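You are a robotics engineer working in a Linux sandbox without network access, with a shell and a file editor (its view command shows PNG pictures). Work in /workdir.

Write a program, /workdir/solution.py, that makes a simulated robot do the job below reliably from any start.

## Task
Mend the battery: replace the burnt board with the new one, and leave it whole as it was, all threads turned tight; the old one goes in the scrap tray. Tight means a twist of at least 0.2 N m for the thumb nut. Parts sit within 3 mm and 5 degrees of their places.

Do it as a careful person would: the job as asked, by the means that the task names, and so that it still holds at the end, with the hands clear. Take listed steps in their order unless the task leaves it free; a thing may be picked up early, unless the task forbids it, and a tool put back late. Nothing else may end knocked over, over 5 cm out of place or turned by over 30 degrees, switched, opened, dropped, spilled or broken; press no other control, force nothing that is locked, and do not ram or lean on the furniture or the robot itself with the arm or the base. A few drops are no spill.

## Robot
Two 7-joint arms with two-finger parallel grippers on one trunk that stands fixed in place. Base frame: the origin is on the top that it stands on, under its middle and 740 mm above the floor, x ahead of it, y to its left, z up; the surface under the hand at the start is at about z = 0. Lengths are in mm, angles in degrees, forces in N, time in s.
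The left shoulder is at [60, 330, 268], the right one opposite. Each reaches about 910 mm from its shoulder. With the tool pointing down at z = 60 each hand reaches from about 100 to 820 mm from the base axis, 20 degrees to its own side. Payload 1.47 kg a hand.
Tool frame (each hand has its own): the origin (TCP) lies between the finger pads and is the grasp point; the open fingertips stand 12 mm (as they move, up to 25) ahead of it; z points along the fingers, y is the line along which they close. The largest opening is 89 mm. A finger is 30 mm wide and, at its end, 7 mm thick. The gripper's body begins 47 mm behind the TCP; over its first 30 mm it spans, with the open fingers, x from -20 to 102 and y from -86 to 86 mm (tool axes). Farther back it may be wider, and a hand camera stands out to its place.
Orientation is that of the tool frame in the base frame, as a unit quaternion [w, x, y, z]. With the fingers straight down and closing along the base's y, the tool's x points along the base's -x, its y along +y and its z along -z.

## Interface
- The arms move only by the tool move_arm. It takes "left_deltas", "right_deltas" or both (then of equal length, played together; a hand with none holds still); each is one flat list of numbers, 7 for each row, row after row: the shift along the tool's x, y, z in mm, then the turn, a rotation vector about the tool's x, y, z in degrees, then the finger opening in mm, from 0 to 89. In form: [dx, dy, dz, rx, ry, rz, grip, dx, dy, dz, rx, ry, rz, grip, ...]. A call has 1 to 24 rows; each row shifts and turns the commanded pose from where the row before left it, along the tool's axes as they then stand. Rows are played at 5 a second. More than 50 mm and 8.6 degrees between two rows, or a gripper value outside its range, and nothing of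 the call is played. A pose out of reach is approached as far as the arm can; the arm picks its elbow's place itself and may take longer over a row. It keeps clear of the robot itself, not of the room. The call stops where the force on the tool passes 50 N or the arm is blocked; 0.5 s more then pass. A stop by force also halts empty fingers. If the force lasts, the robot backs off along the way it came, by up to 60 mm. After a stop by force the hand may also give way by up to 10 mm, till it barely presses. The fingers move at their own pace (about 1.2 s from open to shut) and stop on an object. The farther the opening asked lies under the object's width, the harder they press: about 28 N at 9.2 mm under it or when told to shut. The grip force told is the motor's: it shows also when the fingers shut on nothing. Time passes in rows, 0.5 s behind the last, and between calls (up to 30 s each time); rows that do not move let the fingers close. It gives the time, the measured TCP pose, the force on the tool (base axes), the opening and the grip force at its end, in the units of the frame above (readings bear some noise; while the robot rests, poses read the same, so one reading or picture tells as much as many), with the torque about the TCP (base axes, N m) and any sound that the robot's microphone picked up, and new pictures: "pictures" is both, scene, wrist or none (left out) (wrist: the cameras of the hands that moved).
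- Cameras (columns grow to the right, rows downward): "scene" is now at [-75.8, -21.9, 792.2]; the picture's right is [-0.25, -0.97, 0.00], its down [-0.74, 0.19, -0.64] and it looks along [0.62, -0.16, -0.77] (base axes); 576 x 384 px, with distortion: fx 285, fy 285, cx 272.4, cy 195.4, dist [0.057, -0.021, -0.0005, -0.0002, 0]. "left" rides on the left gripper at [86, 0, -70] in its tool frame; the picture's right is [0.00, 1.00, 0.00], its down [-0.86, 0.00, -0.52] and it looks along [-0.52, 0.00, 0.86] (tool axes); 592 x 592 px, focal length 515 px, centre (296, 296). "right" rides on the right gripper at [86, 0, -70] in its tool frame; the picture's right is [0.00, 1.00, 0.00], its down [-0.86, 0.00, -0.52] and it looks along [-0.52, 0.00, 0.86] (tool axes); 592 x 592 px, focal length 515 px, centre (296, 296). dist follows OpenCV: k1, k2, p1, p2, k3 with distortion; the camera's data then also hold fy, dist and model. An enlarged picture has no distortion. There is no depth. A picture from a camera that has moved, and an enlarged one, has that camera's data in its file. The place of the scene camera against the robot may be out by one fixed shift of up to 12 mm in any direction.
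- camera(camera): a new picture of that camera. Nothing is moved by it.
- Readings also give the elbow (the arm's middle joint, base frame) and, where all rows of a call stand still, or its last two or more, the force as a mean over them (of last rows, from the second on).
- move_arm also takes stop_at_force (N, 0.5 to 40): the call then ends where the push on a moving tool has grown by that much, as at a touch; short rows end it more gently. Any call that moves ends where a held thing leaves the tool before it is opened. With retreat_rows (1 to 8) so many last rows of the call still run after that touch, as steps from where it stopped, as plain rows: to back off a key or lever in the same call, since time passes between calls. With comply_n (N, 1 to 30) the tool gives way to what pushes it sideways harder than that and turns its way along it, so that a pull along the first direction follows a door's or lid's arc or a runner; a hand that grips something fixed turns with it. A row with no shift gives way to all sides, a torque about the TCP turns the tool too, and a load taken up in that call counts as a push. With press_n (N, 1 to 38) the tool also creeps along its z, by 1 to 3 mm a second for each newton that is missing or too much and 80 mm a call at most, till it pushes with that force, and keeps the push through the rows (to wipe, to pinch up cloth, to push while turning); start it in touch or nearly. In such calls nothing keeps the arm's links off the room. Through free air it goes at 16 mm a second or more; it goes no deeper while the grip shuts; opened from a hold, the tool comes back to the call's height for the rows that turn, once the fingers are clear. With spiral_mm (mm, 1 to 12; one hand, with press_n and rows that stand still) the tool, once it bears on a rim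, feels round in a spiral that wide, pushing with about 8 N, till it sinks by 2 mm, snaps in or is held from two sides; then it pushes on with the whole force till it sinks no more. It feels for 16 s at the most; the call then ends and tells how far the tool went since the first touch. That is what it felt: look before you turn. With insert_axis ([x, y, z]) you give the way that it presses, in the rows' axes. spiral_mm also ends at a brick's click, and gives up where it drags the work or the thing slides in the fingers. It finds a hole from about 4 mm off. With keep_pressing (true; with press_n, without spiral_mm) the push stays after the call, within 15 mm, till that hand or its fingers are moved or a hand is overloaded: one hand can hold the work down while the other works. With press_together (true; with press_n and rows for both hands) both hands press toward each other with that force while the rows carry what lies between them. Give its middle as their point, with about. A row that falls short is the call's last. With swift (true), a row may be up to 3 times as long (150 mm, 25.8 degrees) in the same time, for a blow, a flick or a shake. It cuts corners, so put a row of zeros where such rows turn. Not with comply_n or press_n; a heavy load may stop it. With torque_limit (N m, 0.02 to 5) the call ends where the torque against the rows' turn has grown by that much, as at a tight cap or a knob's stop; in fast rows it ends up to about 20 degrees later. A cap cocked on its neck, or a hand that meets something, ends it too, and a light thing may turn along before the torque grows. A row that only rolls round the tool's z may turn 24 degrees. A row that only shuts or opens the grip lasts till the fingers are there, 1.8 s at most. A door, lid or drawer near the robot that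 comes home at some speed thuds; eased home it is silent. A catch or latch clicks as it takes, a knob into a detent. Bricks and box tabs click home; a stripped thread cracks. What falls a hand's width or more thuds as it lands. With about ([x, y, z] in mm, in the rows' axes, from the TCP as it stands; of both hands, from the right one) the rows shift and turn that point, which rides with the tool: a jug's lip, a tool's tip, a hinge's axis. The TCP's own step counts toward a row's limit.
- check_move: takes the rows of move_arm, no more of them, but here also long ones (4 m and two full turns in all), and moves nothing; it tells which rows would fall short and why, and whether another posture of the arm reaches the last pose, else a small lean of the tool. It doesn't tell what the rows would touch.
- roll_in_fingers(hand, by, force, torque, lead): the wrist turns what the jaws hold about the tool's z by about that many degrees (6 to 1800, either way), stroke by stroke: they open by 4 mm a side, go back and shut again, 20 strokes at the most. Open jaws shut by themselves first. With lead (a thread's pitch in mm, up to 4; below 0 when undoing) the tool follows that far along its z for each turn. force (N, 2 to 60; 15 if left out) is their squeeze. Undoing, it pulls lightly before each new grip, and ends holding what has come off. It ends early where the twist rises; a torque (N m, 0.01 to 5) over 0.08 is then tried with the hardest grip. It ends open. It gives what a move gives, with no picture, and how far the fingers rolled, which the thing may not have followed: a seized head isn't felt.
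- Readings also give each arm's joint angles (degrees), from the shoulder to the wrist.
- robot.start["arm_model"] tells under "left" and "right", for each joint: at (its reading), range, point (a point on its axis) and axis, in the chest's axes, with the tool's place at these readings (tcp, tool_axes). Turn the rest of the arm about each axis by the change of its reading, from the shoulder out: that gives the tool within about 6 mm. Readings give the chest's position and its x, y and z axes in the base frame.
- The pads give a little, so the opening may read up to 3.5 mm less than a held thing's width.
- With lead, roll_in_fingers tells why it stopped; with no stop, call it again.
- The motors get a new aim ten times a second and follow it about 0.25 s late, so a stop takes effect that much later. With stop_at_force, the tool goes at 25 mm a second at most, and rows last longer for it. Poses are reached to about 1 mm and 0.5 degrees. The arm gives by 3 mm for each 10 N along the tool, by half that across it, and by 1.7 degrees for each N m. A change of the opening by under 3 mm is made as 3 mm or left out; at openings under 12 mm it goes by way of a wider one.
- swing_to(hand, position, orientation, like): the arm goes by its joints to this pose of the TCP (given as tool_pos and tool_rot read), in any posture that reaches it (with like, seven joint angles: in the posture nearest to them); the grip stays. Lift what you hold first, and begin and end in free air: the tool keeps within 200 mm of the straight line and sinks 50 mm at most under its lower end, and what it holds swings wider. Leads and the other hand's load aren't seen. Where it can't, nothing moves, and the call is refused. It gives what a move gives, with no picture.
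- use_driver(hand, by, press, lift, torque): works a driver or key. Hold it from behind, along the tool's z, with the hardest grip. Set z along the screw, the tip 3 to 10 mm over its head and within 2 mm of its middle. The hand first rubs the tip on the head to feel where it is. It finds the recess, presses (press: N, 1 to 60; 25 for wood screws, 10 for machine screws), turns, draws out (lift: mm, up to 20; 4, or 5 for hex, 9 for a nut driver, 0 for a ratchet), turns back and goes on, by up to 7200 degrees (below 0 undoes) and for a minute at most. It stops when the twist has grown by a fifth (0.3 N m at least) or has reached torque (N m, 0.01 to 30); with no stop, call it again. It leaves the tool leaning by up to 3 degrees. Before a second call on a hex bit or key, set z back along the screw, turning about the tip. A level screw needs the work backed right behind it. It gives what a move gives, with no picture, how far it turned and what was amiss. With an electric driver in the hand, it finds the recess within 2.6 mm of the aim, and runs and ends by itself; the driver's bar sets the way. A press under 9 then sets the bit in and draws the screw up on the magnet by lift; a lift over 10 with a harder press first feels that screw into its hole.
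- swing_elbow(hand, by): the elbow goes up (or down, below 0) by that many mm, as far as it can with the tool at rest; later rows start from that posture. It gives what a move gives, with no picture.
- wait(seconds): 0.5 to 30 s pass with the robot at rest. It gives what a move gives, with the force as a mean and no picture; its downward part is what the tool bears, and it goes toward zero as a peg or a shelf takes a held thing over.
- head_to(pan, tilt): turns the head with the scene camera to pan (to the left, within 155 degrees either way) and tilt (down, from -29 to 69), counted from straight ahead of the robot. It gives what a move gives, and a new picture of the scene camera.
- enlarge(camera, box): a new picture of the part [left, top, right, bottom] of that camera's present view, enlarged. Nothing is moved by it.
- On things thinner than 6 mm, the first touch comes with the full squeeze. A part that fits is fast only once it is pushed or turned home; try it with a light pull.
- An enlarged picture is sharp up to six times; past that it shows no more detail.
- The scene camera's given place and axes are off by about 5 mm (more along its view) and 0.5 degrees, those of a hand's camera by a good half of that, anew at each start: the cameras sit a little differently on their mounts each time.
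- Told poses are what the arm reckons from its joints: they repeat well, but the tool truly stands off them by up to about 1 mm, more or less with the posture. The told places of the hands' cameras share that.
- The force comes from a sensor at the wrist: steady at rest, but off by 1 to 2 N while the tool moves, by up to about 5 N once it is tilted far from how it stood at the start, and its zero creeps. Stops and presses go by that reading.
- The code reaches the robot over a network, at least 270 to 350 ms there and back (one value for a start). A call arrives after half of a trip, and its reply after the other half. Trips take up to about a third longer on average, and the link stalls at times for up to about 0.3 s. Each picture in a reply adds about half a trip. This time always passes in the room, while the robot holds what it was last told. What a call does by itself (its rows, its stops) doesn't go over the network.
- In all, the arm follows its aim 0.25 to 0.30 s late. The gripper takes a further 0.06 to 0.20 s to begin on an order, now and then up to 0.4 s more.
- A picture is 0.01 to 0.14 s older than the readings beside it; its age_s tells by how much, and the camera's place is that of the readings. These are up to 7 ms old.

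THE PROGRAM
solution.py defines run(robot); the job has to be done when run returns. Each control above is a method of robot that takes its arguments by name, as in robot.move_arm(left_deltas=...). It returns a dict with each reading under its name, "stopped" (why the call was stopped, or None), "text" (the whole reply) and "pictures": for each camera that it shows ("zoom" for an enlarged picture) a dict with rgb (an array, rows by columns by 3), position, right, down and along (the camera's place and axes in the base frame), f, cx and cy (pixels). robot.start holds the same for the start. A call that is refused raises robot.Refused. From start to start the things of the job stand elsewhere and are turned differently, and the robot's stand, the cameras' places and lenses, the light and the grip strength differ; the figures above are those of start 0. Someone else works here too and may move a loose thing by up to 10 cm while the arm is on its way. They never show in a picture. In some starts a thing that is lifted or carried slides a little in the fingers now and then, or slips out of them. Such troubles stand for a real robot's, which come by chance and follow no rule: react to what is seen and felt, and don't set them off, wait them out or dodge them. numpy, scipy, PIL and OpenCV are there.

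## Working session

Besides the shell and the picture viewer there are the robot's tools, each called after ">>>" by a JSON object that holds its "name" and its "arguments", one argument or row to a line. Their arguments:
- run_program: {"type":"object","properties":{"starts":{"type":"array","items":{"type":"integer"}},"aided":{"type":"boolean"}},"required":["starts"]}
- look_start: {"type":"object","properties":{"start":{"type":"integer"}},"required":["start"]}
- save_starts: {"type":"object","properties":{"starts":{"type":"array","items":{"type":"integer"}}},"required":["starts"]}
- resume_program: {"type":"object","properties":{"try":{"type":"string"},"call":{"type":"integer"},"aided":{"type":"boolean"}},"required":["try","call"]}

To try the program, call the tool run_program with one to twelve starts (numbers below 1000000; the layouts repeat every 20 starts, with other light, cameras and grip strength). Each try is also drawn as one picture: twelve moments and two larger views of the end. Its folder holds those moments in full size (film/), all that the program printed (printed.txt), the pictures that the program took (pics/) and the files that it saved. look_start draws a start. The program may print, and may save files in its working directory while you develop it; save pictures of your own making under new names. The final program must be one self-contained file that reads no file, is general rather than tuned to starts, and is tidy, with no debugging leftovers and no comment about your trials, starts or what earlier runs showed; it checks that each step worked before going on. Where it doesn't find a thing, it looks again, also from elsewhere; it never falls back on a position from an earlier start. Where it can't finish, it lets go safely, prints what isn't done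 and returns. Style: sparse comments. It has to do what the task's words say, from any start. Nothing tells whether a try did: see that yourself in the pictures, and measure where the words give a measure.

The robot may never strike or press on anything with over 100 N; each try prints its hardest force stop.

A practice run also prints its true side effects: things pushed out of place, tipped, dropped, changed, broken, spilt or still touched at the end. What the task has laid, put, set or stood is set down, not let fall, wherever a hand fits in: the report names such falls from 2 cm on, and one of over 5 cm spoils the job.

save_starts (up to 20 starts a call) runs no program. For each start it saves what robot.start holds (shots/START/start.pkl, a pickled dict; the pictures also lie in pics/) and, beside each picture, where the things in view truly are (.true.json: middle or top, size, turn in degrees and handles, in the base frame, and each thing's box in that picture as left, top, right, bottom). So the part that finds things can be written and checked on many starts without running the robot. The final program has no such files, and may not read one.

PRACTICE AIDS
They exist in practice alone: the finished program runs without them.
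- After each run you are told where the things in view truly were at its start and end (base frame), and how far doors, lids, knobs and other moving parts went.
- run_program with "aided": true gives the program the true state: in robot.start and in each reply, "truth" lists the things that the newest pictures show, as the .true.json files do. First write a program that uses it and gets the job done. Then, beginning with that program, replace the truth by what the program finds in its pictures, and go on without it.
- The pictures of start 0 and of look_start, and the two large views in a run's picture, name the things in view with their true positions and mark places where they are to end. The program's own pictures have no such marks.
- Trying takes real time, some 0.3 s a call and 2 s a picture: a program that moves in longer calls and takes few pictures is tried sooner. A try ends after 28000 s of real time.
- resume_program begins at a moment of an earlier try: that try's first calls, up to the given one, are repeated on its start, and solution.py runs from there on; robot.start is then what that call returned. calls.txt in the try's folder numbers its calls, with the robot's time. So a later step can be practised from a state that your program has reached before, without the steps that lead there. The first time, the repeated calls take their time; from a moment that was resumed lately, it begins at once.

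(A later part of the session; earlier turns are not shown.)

```bash
cd /workdir && sed -n 1,420p solution.py
```

```text
"""Replace the burnt board of the scooter pack and close the pack again."""
import contextlib
import copy
import itertools
from collections import namedtuple
from functools import cache, partial
from operator import itemgetter

import cv2
import numpy as np
from scipy import ndimage
from scipy.optimize import least_squares
from scipy.spatial.transform import Rotation

X, Y, Z = np.eye(3)
by_cost = itemgetter(0)


class Trouble(Exception):
    """A step cannot be finished."""


class Bump(Trouble):
    """An arm has met something in what was thought to be free air."""


class Missing(Trouble):
    """A thing is not where it was thought to be."""

    def __init__(self, thing):
        super().__init__(f"the {thing.name} is not to be found")
        self.thing = thing


# ---------------------------------------------------------------- geometry

def pose(p=(0, 0, 0), turn=(0, 0, 0)):
    """Rigid transform from a shift in mm and a rotation vector in degrees."""
    T = np.eye(4)
    T[:3, :3] = Rotation.from_rotvec(np.array(turn, float), degrees=True).as_matrix()
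    T[:3, 3] = p
    return T


def flat(x, y, z, yaw):
    return pose((x, y, z), (0, 0, yaw))


def inv(T):
    return np.linalg.inv(T)


def apply(T, points):
    return np.asarray(points) @ T[:3, :3].T + T[:3, 3]


def raised(T, dz):
    return pose((0, 0, dz)) @ T


def backed(T, distance):
    return T @ pose((0, 0, -distance))


def at_height(T, z):
    return raised(T, z - T[2, 3])


def turn_of(T):
    return Rotation.from_matrix(T[:3, :3]).as_rotvec(degrees=True)


def yaw_of(T):
    return np.degrees(np.arctan2(T[1, 0], T[0, 0]))


def tilt_of(T):
    return np.degrees(np.arccos(min(1.0, abs(T[2, 2]))))


def wrap(angle):
    return (angle + 180) % 360 - 180


def norm(v):
    return np.linalg.norm(v, axis=-1)


def unit(v):
    return v / norm(v)[..., None]


def apart(A, B):
    """Distance and angle between two poses."""
    D = inv(A) @ B
    return norm(D[:3, 3]), norm(turn_of(D))


def line(A, B, step=40.0, turn=8.0):
    """Poses on the straight way from A (left out) to B."""
    spin = turn_of(inv(A) @ B)
    n = int(max(1, np.ceil(norm(B[:3, 3] - A[:3, 3]) / step), np.ceil(norm(spin) / turn)))
    poses = []
    for t in np.arange(1, n + 1) / n:
        T = A @ pose(turn=spin * t)
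        T[:3, 3] = A[:3, 3] + t * (B[:3, 3] - A[:3, 3])
        poses.append(T)
    return poses


def through(start, stations, step=40.0):
    return [T for A, B in zip([start] + stations, stations) if max(apart(A, B)) > 0.01 for T in line(A, B, step)]


def nearest(poses, T):
    return min(poses, key=lambda other: norm(other[:3, 3] - T[:3, 3]))


def lattice(xs, ys, zs):
    return np.array(list(itertools.product(xs, ys, zs)), float)


# ---------------------------------------------------------------- arms

TIP = 24.5  # fingertips ahead of the TCP at a narrow opening
FINGER_HALF = 15.0
WRIST_BACK, WRIST_OFFSET = 247.0, 76.0
REACH = (152.0, 643.0)  # from the shoulder to the wrist centre
ROLL_STEP = 23.9
WIDE, AJAR = 89.0, 60.0
FELL_SHORT = "it fell short"


def grip_pose(turn, height, lean=0.0, shift=0.0):
    """Tool pose in a thing's frame, with the fingers' lowest edge at this height. Leaning lifts the camera."""
    corner = FINGER_HALF * np.sin(np.radians(lean))
    return backed(pose(turn=(0, 0, turn)) @ pose((corner + shift, 0, height + abs(corner)), (180, 0, 0))
                  @ pose(turn=(0, lean, 0)), TIP)


class Arm:
    """One arm. `tool` is its measured pose, `aim` the commanded one, `grip` how it holds `held`."""

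    def __init__(self, robot, side):
        self.robot, self.side = robot, side
        self.sign = 1 if side == "left" else -1
        self.shoulder = np.add(robot.start["chest position"], robot.start["arm_model"][side]["point"][0])
        self.mount = np.eye(4)
        self.held = self.grip = None
        self.read(robot.start)
        self.aim = self.first_tool = self.tool
        self.opening = WIDE

    def read(self, reply):
        w, x, y, z = reply[self.side + "_tool_rot"]
        self.tool = pose(reply[self.side + "_tool_pos"], Rotation.from_quat([x, y, z, w]).as_rotvec(degrees=True))
        self.force = np.array(reply[self.side + "_force"])
        self.twist = reply[self.side + "_moment"][2]
        self.gap = reply[self.side + "_finger_gap"]
        self.joints = reply[self.side + "_joint angles"]
        self.elbow = np.array(reply[self.side + "_elbow"])

    def check_hold(self):
        thing = self.held
        if thing:
            thing.pose = self.tool @ inv(self.grip.pose)
            if self.gap < self.grip.width - 4:
                self.held = None
                raise Missing(thing)

    def look(self):
        reply = self.robot.move_arm(**self.rows([self.aim], [self.opening]), pictures="wrist")
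        self.read(reply)
        self.check_hold()
        return View(reply["pictures"][self.side], self)

    def outward(self, p, axis):
        v = p - WRIST_BACK * axis - self.shoulder
        return unit(v - (v @ axis) * axis)

    def wrist(self, T):
        p, axis = T[:3, 3], T[:3, 2]
        return p - WRIST_BACK * axis - WRIST_OFFSET * self.outward(p, axis)

    def stretch(self, T):
        return norm(self.wrist(T) - self.shoulder)

    def roll(self, T):
        """Angle of the last joint about the tool's z, with the elbow up."""
        out = self.outward(T[:3, 3], T[:3, 2])
        return np.degrees(np.arctan2(np.cross(out, T[:3, 0]) @ T[:3, 2], out @ T[:3, 0]))

    def present_roll(self):
        joint = -self.sign * self.joints[6]
        return joint + wrap(self.roll(self.aim) - joint)

    def posed(self, p, roll, axis=-Z):
        p = np.asarray(p, float)
        out = self.outward(p, axis)
        T = pose(p)
        T[:3, :3] = np.column_stack([out, np.cross(axis, out), axis])
        return T @ pose(turn=(0, 0, roll))

    def sweep(self, start, roll, goal, bend):
        """Stations that keep the last joint within its range; with bend 1 they circle the shoulder."""
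        a, b = start[:3, 3] - self.shoulder, goal[:3, 3] - self.shoulder
        bearing = np.arctan2(a[1], a[0])
        swing = np.radians(wrap(np.degrees(np.arctan2(b[1], b[0]) - bearing)))
        count = int(np.clip(max(norm(b - a) / 70, abs(self.roll(goal) - roll) / 32), 0, 7)) + 1
        stations = []
        for t in np.arange(1, count + 1) / count:
            straight = a + t * (b - a)
            radius, angle = (1 - t) * norm(a[:2]) + t * norm(b[:2]), bearing + t * swing
            circling = np.array([radius * np.cos(angle), radius * np.sin(angle), straight[2]])
            stations.append(self.posed(self.shoulder + straight + bend * (circling - straight),
                                       (1 - t) * roll + t * self.roll(goal),
                                       unit((1 - t) * start[:3, 2] + t * goal[:3, 2])))
        return stations

    def reckon(self, joints):
        """The tool's pose at these joint angles."""
        model, T = self.robot.start["arm_model"][self.side], np.eye(4)
        points = np.add(model["point"], self.robot.start["chest position"])
        for point, axis, angle in zip(points, np.array(model["axis"]), np.subtract(joints, model["at"])):
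            T = T @ pose(point, axis * angle) @ pose(-point)
        return T @ self.first_tool

    def tuck(self):
        """Draw the hand up and in by the forearm and the wrist alone, so that the elbow stays where it is."""
        def sprawl(joints):
            T = self.reckon(joints)
            p = T[:3, 3] - self.shoulder
            return np.hypot(norm(p[:2]) - 250, p[2] - 330) + tilt_of(T)

        q = self.joints
        postures = [[*q[:3], elbow, q[4], wrist, q[6]] for elbow in range(35, 120, 5) for wrist in range(90, 170, 10)]
        for joints in sorted(postures, key=sprawl)[:24:4]:
            if self.swing(self.reckon(joints), joints):
                return

    def swing(self, T, joints):
        """Go to T by the joints, in the posture nearest to these. Returns whether it went."""
        x, y, z, w = Rotation.from_matrix(T[:3, :3]).as_quat().tolist()
        try:
            self.read(self.robot.swing_to(hand=self.side, position=T[:3, 3].tolist(), orientation=[w, x, y, z],
                                          like=[float(angle) for angle in joints]))
        except self.robot.Refused:
            return False
        self.aim = self.tool
        return True

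    def unfold(self):
        """Leaning may leave the wrist folded over backward, where it reaches little; swing it round high up."""
        top = at_height(self.aim, max(self.aim[2, 3], 340))
        if abs(self.joints[4]) > 90 and self.joints[5] < 0 and not self.held and self.can_follow([top]):
            self.follow([top])
            (x, y, _), roll = top[:3, 3] - self.shoulder, np.clip(self.roll(top), -140, 140)
            self.swing(self.posed(top[:3, 3], roll),
                       [-self.sign * np.degrees(np.arctan2(y, x)), -20, 0, 110, 0, 85, -self.sign * roll])

    def lift_elbow(self):
        """The elbow wanders aside as the hand turns; bring it back up."""
        across = unit(np.cross(Z, backed(self.tool, WRIST_BACK)[:3, 3] - self.shoulder))
        if abs((self.elbow - self.shoulder) @ across) > 100:
            with contextlib.suppress(self.robot.Refused):
                self.read(self.robot.swing_elbow(hand=self.side, by=300))

    def rows(self, poses, openings):
        rows = []
        for last, T, opening in zip([self.aim] + poses, poses, openings):
            D = inv(last) @ T
            rows += [*D[:3, 3], *turn_of(D), opening]
        return {self.side + "_deltas": [round(float(v), 4) for v in rows]}

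    def can_follow(self, stations):
        picks = np.unique(np.linspace(0, len(stations) - 1, 24).round().astype(int))
        try:
            reply = self.robot.check_move(**self.rows([stations[i] for i in picks], [self.opening] * 24))
        except self.robot.Refused:
            return False
        return "fall short" not in reply["text"]

    def play(self, poses, openings=None, **options):
        """Follow the poses, one a row. Returns why the arm stopped early, or None."""
        openings = openings or [self.opening] * len(poses)
        for i in range(0, len(poses), 24):
            start, part = self.aim, poses[i:i + 24]
            reply = self.robot.move_arm(**self.rows(part, openings[i:]), **options)
            self.read(reply)
            self.aim, self.opening = part[-1], openings[i + len(part) - 1]
            stopped = reply["stopped"] or (apart(self.tool, self.aim)[0] > 12 and FELL_SHORT)
            if stopped or "out of reach" in reply["text"]:
                on_line = stopped and "row's line" in stopped
                self.aim = nearest(through(start, part, 0.1), self.tool) if on_line else self.tool
            self.check_hold()
            if stopped:
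                return stopped
        return None

    def follow(self, stations):
        """Pass the stations in free air and come to rest at the last. Back off from what it meets."""
        poses = [self.aim] + through(self.aim, stations)
        stopped = self.play(poses[1:] + stations[-1:])
        if stopped:
            reached = np.argmin([sum(apart(T, self.tool)) for T in poses])
            if "left the tool" in stopped:  # no obstacle; this may be told a call after the fingers have shown it
                self.rest()
                return self.follow(poses[reached:])
            if stopped != FELL_SHORT:
                self.play(through(self.aim, poses[max(0, reached - 2):max(1, reached)][::-1]))
            raise Bump(f"the {self.side} arm was stopped ({stopped})")

    def settle(self, T):
        """Come to rest at T, and make up for what the joints lag behind."""
        self.follow([T])
        for _ in range(3):
            shift, turn = apart(self.tool, T)
            if shift > 0.5 or turn > 0.4:
                self.follow([T @ inv(self.tool) @ self.aim])

    def feel(self, T, step=1.5, force=4):
        """Move to T in short rows. Returns whether a touch ended it."""
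        return bool(self.play(line(self.aim, T, step), stop_at_force=force))

    def rest(self, rows=2):
        self.play([self.aim] * rows)

    def fingers(self, opening):
        self.opening = opening
        self.rest(1)


# ---------------------------------------------------------------- pictures

def ramp(value, low, high):
    return np.clip((value - low) / (high - low), 0, 1)


class View:
    """One picture with its camera, its colour classes and what the fingers hide."""

    def __init__(self, picture, arm=None):
        self.told = pose(picture["position"])
        self.told[:3, :3] = Rotation.from_matrix(
            np.column_stack([picture[k] for k in ("right", "down", "along")])).as_matrix()
        self.arm = arm
        if arm:
            self.tool, self.gap = arm.tool, arm.gap
        self.focal = np.array([picture["f"], picture.get("fy", picture["f"])])
        self.middle = np.array([picture["cx"], picture["cy"]]) - 0.5
        self.dist = picture.get("dist", np.zeros(5))
        self.rgb = cv2.GaussianBlur(np.float32(picture["rgb"]), (0, 0), 0.6)
        self.layers = self.classify()
        self.layers["covered"] = np.zeros(self.rgb.shape[:2], np.float32)
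        self.layers["roof"] = np.full(self.rgb.shape[:2], -1000, np.float32)

    def classify(self):
        r, g, b = np.moveaxis(self.rgb, 2, 0) + 4
        top, low = np.maximum(np.maximum(r, g), b), np.minimum(np.minimum(r, g), b)
        green = ramp((g - np.maximum(r, (r + 3 * b) / 4)) / top, 0.08, 0.16) * ramp(top, 30, 45)
        level = np.median(g[green > 0.9]) if (green > 0.9).mean() > 0.03 else 115.0
        plain = 1 - ramp((top - low) / top, 0.2, 0.32)
        return {
            "green": green,
            "yellow": (ramp((np.minimum(r, g) - b) / top, 0.12, 0.25)
                       * ramp(g / r, 0.55, 0.65) * ramp(r / g, 0.85, 0.95)),
            "blue": ramp((b - g) / top, 0.06, 0.16) * ramp((b - r) / top, 0.1, 0.2),
            "red": ramp((r - g) / top, 0.3, 0.45) * ramp((b - g) / top, -0.16, -0.1),
            "grey": plain * ramp(g / level, 0.8, 1.0),
            "light": g / level,
            "warm": cv2.morphologyEx(((r + g) / 2 - b) / level, cv2.MORPH_CLOSE, np.ones((5, 5))),
            "bluish": (b - g) / level,
            "reddish": (r - g) / level,
            "slate": -(abs(r - g) + g / 2) / level,
        }

    @property
    def camera(self):
        return self.told @ self.arm.mount if self.arm else self.told

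    def project(self, points):
        p = apply(inv(self.camera), points)
        xy = p[..., :2] / np.maximum(p[..., 2:], 1.0)
        rr = np.minimum((xy ** 2).sum(-1, keepdims=True), 2.0)
        return xy * (1 + self.dist[0] * rr + self.dist[1] * rr ** 2) * self.focal + self.middle

    def shadow(self, points, margin):
        """The pixels that the body spanned by the points takes up, with a margin that may be below 0."""
        mask = np.zeros_like(self.layers["covered"])
        ahead = apply(inv(self.camera), points)[:, 2] > 10
        if ahead.any():
            outline = cv2.convexHull(np.int32(self.project(points[ahead]).clip(-9999, 9999)))
            cv2.fillConvexPoly(mask, outline, 1.0)
            cv2.polylines(mask, [outline], True, float(margin > 0), 2 * abs(margin))
        return mask

    def changed(self, **layers):
        view = copy.copy(self)
        view.layers = dict(self.layers, **layers)
        return view

    def behind(self, points):
        return self.changed(covered=np.maximum(self.layers["covered"], self.shadow(points, 4)))

    def under(self, roof, opening):
        """This view without what lies beneath a level roof, unless it shows through the opening."""
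        hides = self.shadow(roof, 4) > self.shadow(opening, -4)
        return self.changed(roof=np.where(hides, roof[0, 2] - 4, self.layers["roof"]))

    def without_label(self, corners):
        """This view with a yellow label dulled, but not what lies on it."""
        inside = (self.shadow(corners, 6) > 0) & (self.layers["yellow"] > 0.1)
        if inside.sum() < 20:
            return self
        paper = np.uint8(inside & (norm(self.rgb - np.median(self.rgb[inside], axis=0)) < 45))
        rest = 1 - cv2.dilate(cv2.morphologyEx(paper, cv2.MORPH_CLOSE, np.ones((9, 9))), np.ones((2, 2)))
        return self.changed(yellow=self.layers["yellow"] * rest, warm=self.layers["warm"] * rest)

    def in_sight(self, points, margin=2):
        pixels = self.project(points)
```

>>> {"name": "run_program", "arguments": {
  "starts": [712,733,754,775,796,817,838,859,880,901,922,943],
  "aided": false
}}

```text
start 712: the program ran to its end; ended at 792 s after 381 calls; force stops 0; side effects: none; picture: runs/067_start712/film.png
truly, at the start (base frame, mm): new board middle [49.0, 136.0, 8.0], turned -108.0 degrees; service hatch middle [260.0, -70.0, 79.0], turned -90.0 degrees; thumb nut middle [260.0, 0.0, 79.0], turned -90.0 degrees; thumb nut middle [260.0, -140.0, 79.0], turned -90.0 degrees; scrap top [204.0, -313.0, 4.0], turned -110.0 degrees; leaflet middle [532.0, -201.0, 133.0], turned -85.0 degrees; scooter pack middle [260.0, -40.0, 44.0], turned -90.0 degrees; scrap tray middle [204.0, -313.0, 15.0], turned -110.0 degrees
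truly, at the end (base frame, mm): service hatch middle [259.0, -70.0, 78.0], turned -90.0 degrees; thumb nut middle [259.0, -1.0, 79.0], turned -64.0 degrees; thumb nut middle [259.0, -141.0, 79.0], turned -50.0 degrees; burnt board middle [203.0, -315.0, 12.0], turned -110.0 degrees; scrap top [204.0, -313.0, 4.0], turned -110.0 degrees; scooter pack middle [259.0, -41.0, 44.0], turned -90.0 degrees; leaflet middle [532.0, -201.0, 133.0], turned -85.0 degrees; scrap tray middle [204.0, -313.0, 15.0], turned -110.0 degrees
The new board is in, the pack is closed with both nuts tight, and the burnt board is in the tray.

start 733: the program ran to its end; ended at 792 s after 374 calls; force stops 0; side effects: none; picture: runs/067_start733/film.png
truly, at the start (base frame, mm): new board middle [241.0, 285.0, 8.0], turned -114.0 degrees; service hatch middle [260.0, 30.0, 79.0], turned -90.0 degrees; thumb nut middle [260.0, 100.0, 79.0], turned -90.0 degrees; thumb nut middle [260.0, -40.0, 79.0], turned -90.0 degrees; scrap top [272.0, -278.0, 4.0], turned -69.0 degrees; leaflet middle [512.0, -76.0, 133.0], turned -81.0 degrees; scooter pack middle [260.0, 60.0, 44.0], turned -90.0 degrees; scrap tray middle [272.0, -278.0, 15.0], turned -69.0 degrees
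truly, at the end (base frame, mm): service hatch middle [260.0, 29.0, 78.0], turned -90.0 degrees; thumb nut middle [259.0, 99.0, 79.0], turned -78.0 degrees; thumb nut middle [259.0, -41.0, 79.0], turned -69.0 degrees; burnt board middle [272.0, -279.0, 12.0], turned -69.0 degrees; scrap top [272.0, -278.0, 4.0], turned -69.0 degrees; scooter pack middle [259.0, 59.0, 44.0], turned -90.0 degrees; leaflet middle [512.0, -76.0, 133.0], turned -81.0 degrees; scrap tray middle [272.0, -278.0, 15.0], turned -69.0 degrees
The new board is in, the pack is closed with both nuts tight, and the burnt board is in the tray.

start 754: the program ran to its end; ended at 834 s after 400 calls; force stops 0; side effects: none; picture: runs/067_start754/film.png
truly, at the start (base frame, mm): new board middle [186.0, 286.0, 8.0], turned 72.0 degrees; service hatch middle [260.0, 30.0, 79.0], turned -90.0 degrees; thumb nut middle [260.0, 100.0, 79.0], turned -90.0 degrees; thumb nut middle [260.0, -40.0, 79.0], turned -90.0 degrees; scrap top [250.0, -250.0, 4.0], turned -82.0 degrees; leaflet middle [515.0, -17.0, 133.0], turned -105.0 degrees; scooter pack middle [260.0, 60.0, 44.0], turned -90.0 degrees; scrap tray middle [250.0, -250.0, 15.0], turned -82.0 degrees
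truly, at the end (base frame, mm): service hatch middle [260.0, 30.0, 78.0], turned -90.0 degrees; thumb nut middle [259.0, 99.0, 79.0], turned -12.0 degrees; thumb nut middle [259.0, -41.0, 79.0], turned 22.0 degrees; burnt board middle [251.0, -250.0, 12.0], turned -82.0 degrees; scrap top [250.0, -250.0, 4.0], turned -82.0 degrees; scooter pack middle [259.0, 59.0, 44.0], turned -90.0 degrees; leaflet middle [515.0, -17.0, 133.0], turned -105.0 degrees; scrap tray middle [250.0, -250.0, 15.0], turned -82.0 degrees
The new board is in, the pack is closed with both nuts tight, and the burnt board is in the tray.

start 775: the program ran to its end; ended at 814 s after 454 calls; force stops 0; side effects: none; picture: runs/067_start775/film.png
truly, at the start (base frame, mm): new board middle [157.0, 210.0, 8.0], turned -151.0 degrees; service hatch middle [260.0, -70.0, 79.0], turned -90.0 degrees; thumb nut middle [260.0, 0.0, 79.0], turned -90.0 degrees; thumb nut middle [260.0, -140.0, 79.0], turned -90.0 degrees; scrap top [260.0, -329.0, 4.0], turned -99.0 degrees; scooter pack middle [260.0, -40.0, 44.0], turned -90.0 degrees; leaflet middle [544.0, -130.0, 133.0], turned -84.0 degrees; scrap tray middle [260.0, -329.0, 15.0], turned -99.0 degrees
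truly, at the end (base frame, mm): service hatch middle [260.0, -70.0, 78.0], turned -90.0 degrees; thumb nut middle [260.0, 0.0, 79.0], turned -58.0 degrees; thumb nut middle [260.0, -140.0, 79.0], turned 103.0 degrees; burnt board middle [261.0, -321.0, 12.0], turned -98.0 degrees; scrap top [260.0, -329.0, 4.0], turned -99.0 degrees; scooter pack middle [260.0, -40.0, 44.0], turned -90.0 degrees; leaflet middle [544.0, -130.0, 133.0], turned -84.0 degrees; scrap tray middle [260.0, -329.0, 15.0], turned -99.0 degrees
The new board is in, the pack is closed with both nuts tight, and the burnt board is in the tray.

start 796: the program ran to its end; ended at 821 s after 387 calls; force stops 0; side effects: none; picture: runs/067_start796/film.png
truly, at the start (base frame, mm): new board middle [467.0, -246.0, 8.0], turned -161.0 degrees; service hatch middle [570.0, -40.0, 79.0], turned 0.0 degrees; thumb nut middle [500.0, -40.0, 79.0], turned 0.0 degrees; thumb nut middle [640.0, -40.0, 79.0], turned 0.0 degrees; scrap top [832.0, -117.0, 4.0], turned -21.0 degrees; leaflet middle [682.0, 213.0, 133.0], turned -21.0 degrees; scooter pack middle [540.0, -40.0, 44.0], turned 0.0 degrees
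truly, at the end (base frame, mm): service hatch middle [570.0, -39.0, 78.0], turned 0.0 degrees; thumb nut middle [500.0, -39.0, 79.0], turned -94.0 degrees; thumb nut middle [640.0, -40.0, 79.0], turned 30.0 degrees; burnt board middle [832.0, -117.0, 12.0], turned -21.0 degrees; scrap top [832.0, -117.0, 4.0], turned -21.0 degrees; scooter pack middle [540.0, -40.0, 44.0], turned 0.0 degrees; leaflet middle [682.0, 213.0, 133.0], turned -21.0 degrees; scrap tray middle [832.0, -117.0, 15.0], turned -21.0 degrees
The new board is in, the pack is closed with both nuts tight, and the burnt board is in the tray.

start 817: the program ran to its end; ended at 811 s after 402 calls; force stops 0; side effects: none; picture: runs/067_start817/film.png
truly, at the start (base frame, mm): new board middle [204.0, 217.0, 8.0], turned 25.0 degrees; service hatch middle [260.0, -170.0, 79.0], turned -90.0 degrees; thumb nut middle [260.0, -100.0, 79.0], turned -90.0 degrees; thumb nut middle [260.0, -240.0, 79.0], turned -90.0 degrees; leaflet middle [453.0, -125.0, 133.0], turned -96.0 degrees; scooter pack middle [260.0, -140.0, 44.0], turned -90.0 degrees
truly, at the end (base frame, mm): service hatch middle [260.0, -170.0, 78.0], turned -90.0 degrees; thumb nut middle [259.0, -99.0, 79.0], turned -62.0 degrees; thumb nut middle [259.0, -239.0, 79.0], turned -70.0 degrees; burnt board middle [169.0, -479.0, 12.0], turned -104.0 degrees; scrap top [170.0, -478.0, 4.0], turned -104.0 degrees; scooter pack middle [259.0, -139.0, 44.0], turned -90.0 degrees; leaflet middle [453.0, -125.0, 133.0], turned -96.0 degrees; scrap tray middle [170.0, -478.0, 15.0], turned -104.0 degrees
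The new board is in, the pack is closed with both nuts tight, and the burnt board is in the tray.

start 838: the program ran to its end; ended at 1087 s after 634 calls; force stops 0; side effects: none; picture: runs/067_start838/film.png
truly, at the start (base frame, mm): service hatch middle [260.0, 130.0, 79.0], turned -90.0 degrees; thumb nut middle [260.0, 200.0, 79.0], turned -90.0 degrees; thumb nut middle [260.0, 60.0, 79.0], turned -90.0 degrees; scrap top [152.0, -72.0, 4.0], turned -86.0 degrees; leaflet middle [506.0, 106.0, 133.0], turned -91.0 degrees; scooter pack middle [260.0, 160.0, 44.0], turned -90.0 degrees; scrap tray middle [152.0, -72.0, 15.0], turned -86.0 degrees
truly, at the end (base frame, mm): service hatch middle [260.0, 129.0, 78.0], turned -90.0 degrees; thumb nut middle [260.0, 200.0, 79.0], turned -17.0 degrees; thumb nut middle [259.0, 60.0, 79.0], turned 64.0 degrees; burnt board middle [151.0, -65.0, 12.0], turned -86.0 degrees; scrap top [152.0, -72.0, 4.0], turned -86.0 degrees; scooter pack middle [260.0, 160.0, 44.0], turned -90.0 degrees; leaflet middle [506.0, 106.0, 133.0], turned -91.0 degrees; scrap tray middle [152.0, -72.0, 15.0], turned -86.0 degrees
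The new board is in, the pack is closed with both nuts tight, and the burnt board is in the tray.

start 859: the program ran to its end; ended at 795 s after 380 calls; force stops 0; side effects: none; picture: runs/067_start859/film.png
truly, at the start (base frame, mm): new board middle [246.0, 323.0, 8.0], turned -79.0 degrees; service hatch middle [260.0, 30.0, 79.0], turned -90.0 degrees; thumb nut middle [260.0, 100.0, 79.0], turned -90.0 degrees; thumb nut middle [260.0, -40.0, 79.0], turned -90.0 degrees; scrap top [262.0, -259.0, 4.0], turned -123.0 degrees; leaflet middle [527.0, 44.0, 133.0], turned -94.0 degrees; scooter pack middle [260.0, 60.0, 44.0], turned -90.0 degrees; scrap tray middle [262.0, -259.0, 15.0], turned -123.0 degrees
truly, at the end (base frame, mm): service hatch middle [260.0, 30.0, 78.0], turned -90.0 degrees; thumb nut middle [260.0, 99.0, 79.0], turned -70.0 degrees; thumb nut middle [260.0, -41.0, 79.0], turned -5.0 degrees; burnt board middle [259.0, -265.0, 12.0], turned -123.0 degrees; scrap top [262.0, -259.0, 4.0], turned -123.0 degrees; scooter pack middle [260.0, 59.0, 44.0], turned -90.0 degrees; leaflet middle [527.0, 44.0, 133.0], turned -94.0 degrees; scrap tray middle [262.0, -259.0, 15.0], turned -123.0 degrees
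The new board is in, the pack is closed with both nuts tight, and the burnt board is in the tray.

start 880: the program ran to its end; ended at 758 s after 360 calls; force stops 0; side effects: none; picture: runs/067_start880/film.png
truly, at the start (base frame, mm): new board middle [386.0, -210.0, 8.0], turned 16.0 degrees; service hatch middle [570.0, -40.0, 79.0], turned 0.0 degrees; thumb nut middle [500.0, -40.0, 79.0], turned 0.0 degrees; thumb nut middle [640.0, -40.0, 79.0], turned 0.0 degrees; scrap top [873.0, -109.0, 4.0], turned 27.0 degrees; scooter pack middle [540.0, -40.0, 44.0], turned 0.0 degrees; leaflet middle [661.0, 206.0, 133.0], turned -16.0 degrees
truly, at the end (base frame, mm): service hatch middle [570.0, -40.0, 78.0], turned 0.0 degrees; thumb nut middle [500.0, -40.0, 79.0], turned 16.0 degrees; thumb nut middle [640.0, -40.0, 79.0], turned 21.0 degrees; burnt board middle [873.0, -108.0, 12.0], turned 27.0 degrees; scrap top [873.0, -109.0, 4.0], turned 27.0 degrees; scooter pack middle [540.0, -40.0, 44.0], turned 0.0 degrees; leaflet middle [661.0, 206.0, 133.0], turned -16.0 degrees; scrap tray middle [873.0, -109.0, 15.0], turned 27.0 degrees
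The new board is in, the pack is closed with both nuts tight, and the burnt board is in the tray.

start 901: the program ran to its end; ended at 772 s after 370 calls; force stops 0; side effects: none; picture: runs/067_start901/film.png
truly, at the start (base frame, mm): new board middle [249.0, 224.0, 8.0], turned -23.0 degrees; service hatch middle [160.0, -20.0, 79.0], turned -90.0 degrees; thumb nut middle [160.0, 50.0, 79.0], turned -90.0 degrees; thumb nut middle [160.0, -90.0, 79.0], turned -90.0 degrees; scrap top [226.0, -312.0, 4.0], turned -69.0 degrees; leaflet middle [458.0, 0.0, 133.0], turned -83.0 degrees; scooter pack middle [160.0, 10.0, 44.0], turned -90.0 degrees; scrap tray middle [226.0, -312.0, 15.0], turned -69.0 degrees
truly, at the end (base frame, mm): service hatch middle [160.0, -20.0, 78.0], turned -90.0 degrees; thumb nut middle [160.0, 50.0, 79.0], turned -74.0 degrees; thumb nut middle [160.0, -90.0, 79.0], turned 105.0 degrees; burnt board middle [226.0, -312.0, 12.0], turned -69.0 degrees; scrap top [226.0, -312.0, 4.0], turned -69.0 degrees; scooter pack middle [160.0, 10.0, 44.0], turned -90.0 degrees; leaflet middle [458.0, 0.0, 133.0], turned -83.0 degrees; scrap tray middle [226.0, -312.0, 15.0], turned -69.0 degrees
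The new board is in, the pack is closed with both nuts tight, and the burnt board is in the tray.

start 922: the program ran to its end; ended at 776 s after 384 calls; force stops 0; side effects: none; picture: runs/067_start922/film.png
truly, at the start (base frame, mm): new board middle [170.0, 247.0, 8.0], turned 87.0 degrees; service hatch middle [260.0, -70.0, 79.0], turned -90.0 degrees; thumb nut middle [260.0, 0.0, 79.0], turned -90.0 degrees; thumb nut middle [260.0, -140.0, 79.0], turned -90.0 degrees; scrap top [327.0, -346.0, 4.0], turned -123.0 degrees; scooter pack middle [260.0, -40.0, 44.0], turned -90.0 degrees; leaflet middle [555.0, -210.0, 133.0], turned -84.0 degrees; scrap tray middle [327.0, -346.0, 15.0], turned -123.0 degrees
truly, at the end (base frame, mm): service hatch middle [261.0, -70.0, 78.0], turned -90.0 degrees; thumb nut middle [260.0, -1.0, 79.0], turned -71.0 degrees; thumb nut middle [260.0, -141.0, 79.0], turned -71.0 degrees; burnt board middle [327.0, -347.0, 12.0], turned 57.0 degrees; scrap top [327.0, -346.0, 4.0], turned -123.0 degrees; scooter pack middle [260.0, -41.0, 44.0], turned -90.0 degrees; leaflet middle [555.0, -210.0, 133.0], turned -84.0 degrees; scrap tray middle [327.0, -346.0, 15.0], turned -123.0 degrees
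The new board is in, the pack is closed with both nuts tight, and the burnt board is in the tray.

start 943: the program ran to its end; ended at 803 s after 374 calls; force stops 0; side effects: none; picture: runs/067_start943/film.png
truly, at the start (base frame, mm): new board middle [197.0, 228.0, 8.0], turned 42.0 degrees; service hatch middle [260.0, -70.0, 79.0], turned -90.0 degrees; thumb nut middle [260.0, 0.0, 79.0], turned -90.0 degrees; thumb nut middle [260.0, -140.0, 79.0], turned -90.0 degrees; scrap top [223.0, -388.0, 4.0], turned -104.0 degrees; leaflet middle [554.0, -131.0, 133.0], turned -102.0 degrees; scooter pack middle [260.0, -40.0, 44.0], turned -90.0 degrees; scrap tray middle [223.0, -388.0, 15.0], turned -104.0 degrees
truly, at the end (base frame, mm): service hatch middle [260.0, -70.0, 78.0], turned -90.0 degrees; thumb nut middle [260.0, 0.0, 79.0], turned -66.0 degrees; thumb nut middle [260.0, -140.0, 79.0], turned 130.0 degrees; burnt board middle [223.0, -388.0, 12.0], turned -104.0 degrees; scrap top [223.0, -388.0, 4.0], turned -104.0 degrees; scooter pack middle [260.0, -40.0, 44.0], turned -90.0 degrees; leaflet middle [554.0, -131.0, 133.0], turned -102.0 degrees; scrap tray middle [223.0, -388.0, 15.0], turned -104.0 degrees
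The new board is in, the pack is closed with both nuts tight, and the burnt board is in the tray.
```

View /workdir/runs/067_start838/film.png

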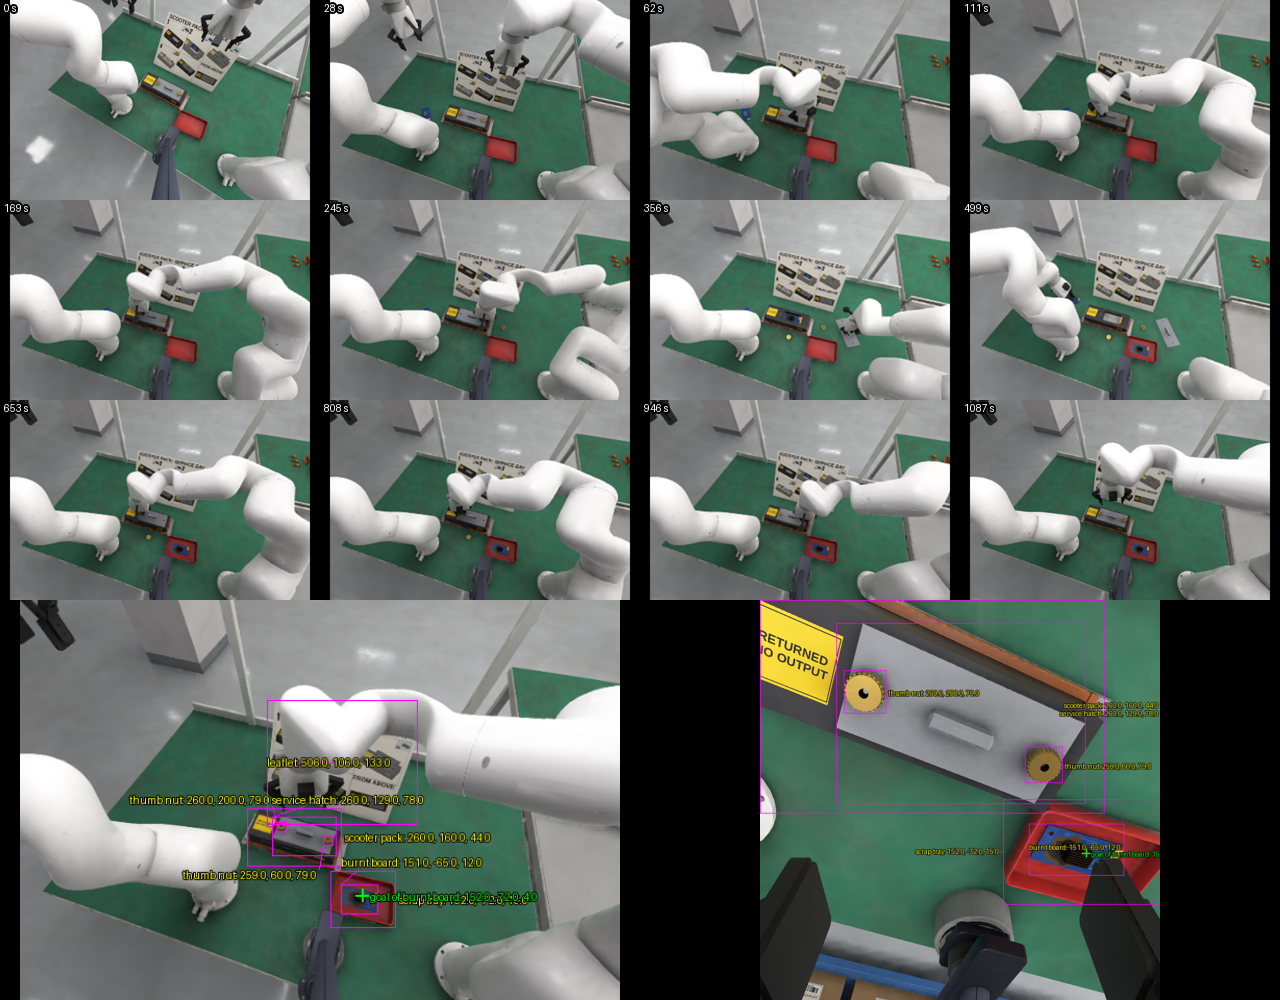

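```bash
cd /workdir && ls runs/067_start838 runs/067_start838/pics | head -40; for d in runs/067_*; do echo "$d: $(cat $d/printed.txt | tr '\n' ' ' | cut -c1-250)"; done; sed -n 1,12p runs/067_start838/calls.txt | cut -c1-200
```

```text
runs/067_start838:
calls.txt
film
film.png
pics
printed.txt
solution.py

runs/067_start838/pics:
000_left.json
000_left.png
000_right.json
000_right.png
000_scene.json
000_scene.png
001_scene.json
001_scene.png
007_left.json
007_left.png
011_left.json
011_left.png
015_left.json
015_left.png
019_left.json
019_left.png
020_scene.json
020_scene.png
027_left.json
027_left.png
031_left.json
031_left.png
035_left.json
035_left.png
039_left.json
039_left.png
044_left.json
044_left.png
051_right.json
051_right.png
054_right.json
runs/067_start712: The new board is in, the pack is closed with both nuts tight, and the burnt board is in the tray. 
runs/067_start733: The new board is in, the pack is closed with both nuts tight, and the burnt board is in the tray. 
runs/067_start754: The new board is in, the pack is closed with both nuts tight, and the burnt board is in the tray. 
runs/067_start775: The new board is in, the pack is closed with both nuts tight, and the burnt board is in the tray. 
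runs/067_start796: The new board is in, the pack is closed with both nuts tight, and the burnt board is in the tray. 
runs/067_start817: The new board is in, the pack is closed with both nuts tight, and the burnt board is in the tray. 
runs/067_start838: The new board is in, the pack is closed with both nuts tight, and the burnt board is in the tray. 
runs/067_start859: The new board is in, the pack is closed with both nuts tight, and the burnt board is in the tray. 
runs/067_start880: The new board is in, the pack is closed with both nuts tight, and the burnt board is in the tray. 
runs/067_start901: The new board is in, the pack is closed with both nuts tight, and the burnt board is in the tray. 
runs/067_start922: The new board is in, the pack is closed with both nuts tight, and the burnt board is in the tray. 
runs/067_start943: The new board is in, the pack is closed with both nuts tight, and the burnt board is in the tray. 
1 1.6 s head_to
2 5.9 s check_move
3 7.4 s move_arm
4 7.8 s check_move
5 9.5 s move_arm
6 10.5 s move_arm
7 11.1 s check_move
8 14.6 s move_arm
9 15.7 s move_arm
10 16.5 s check_move
11 19.9 s move_arm
12 21.0 s move_arm
```

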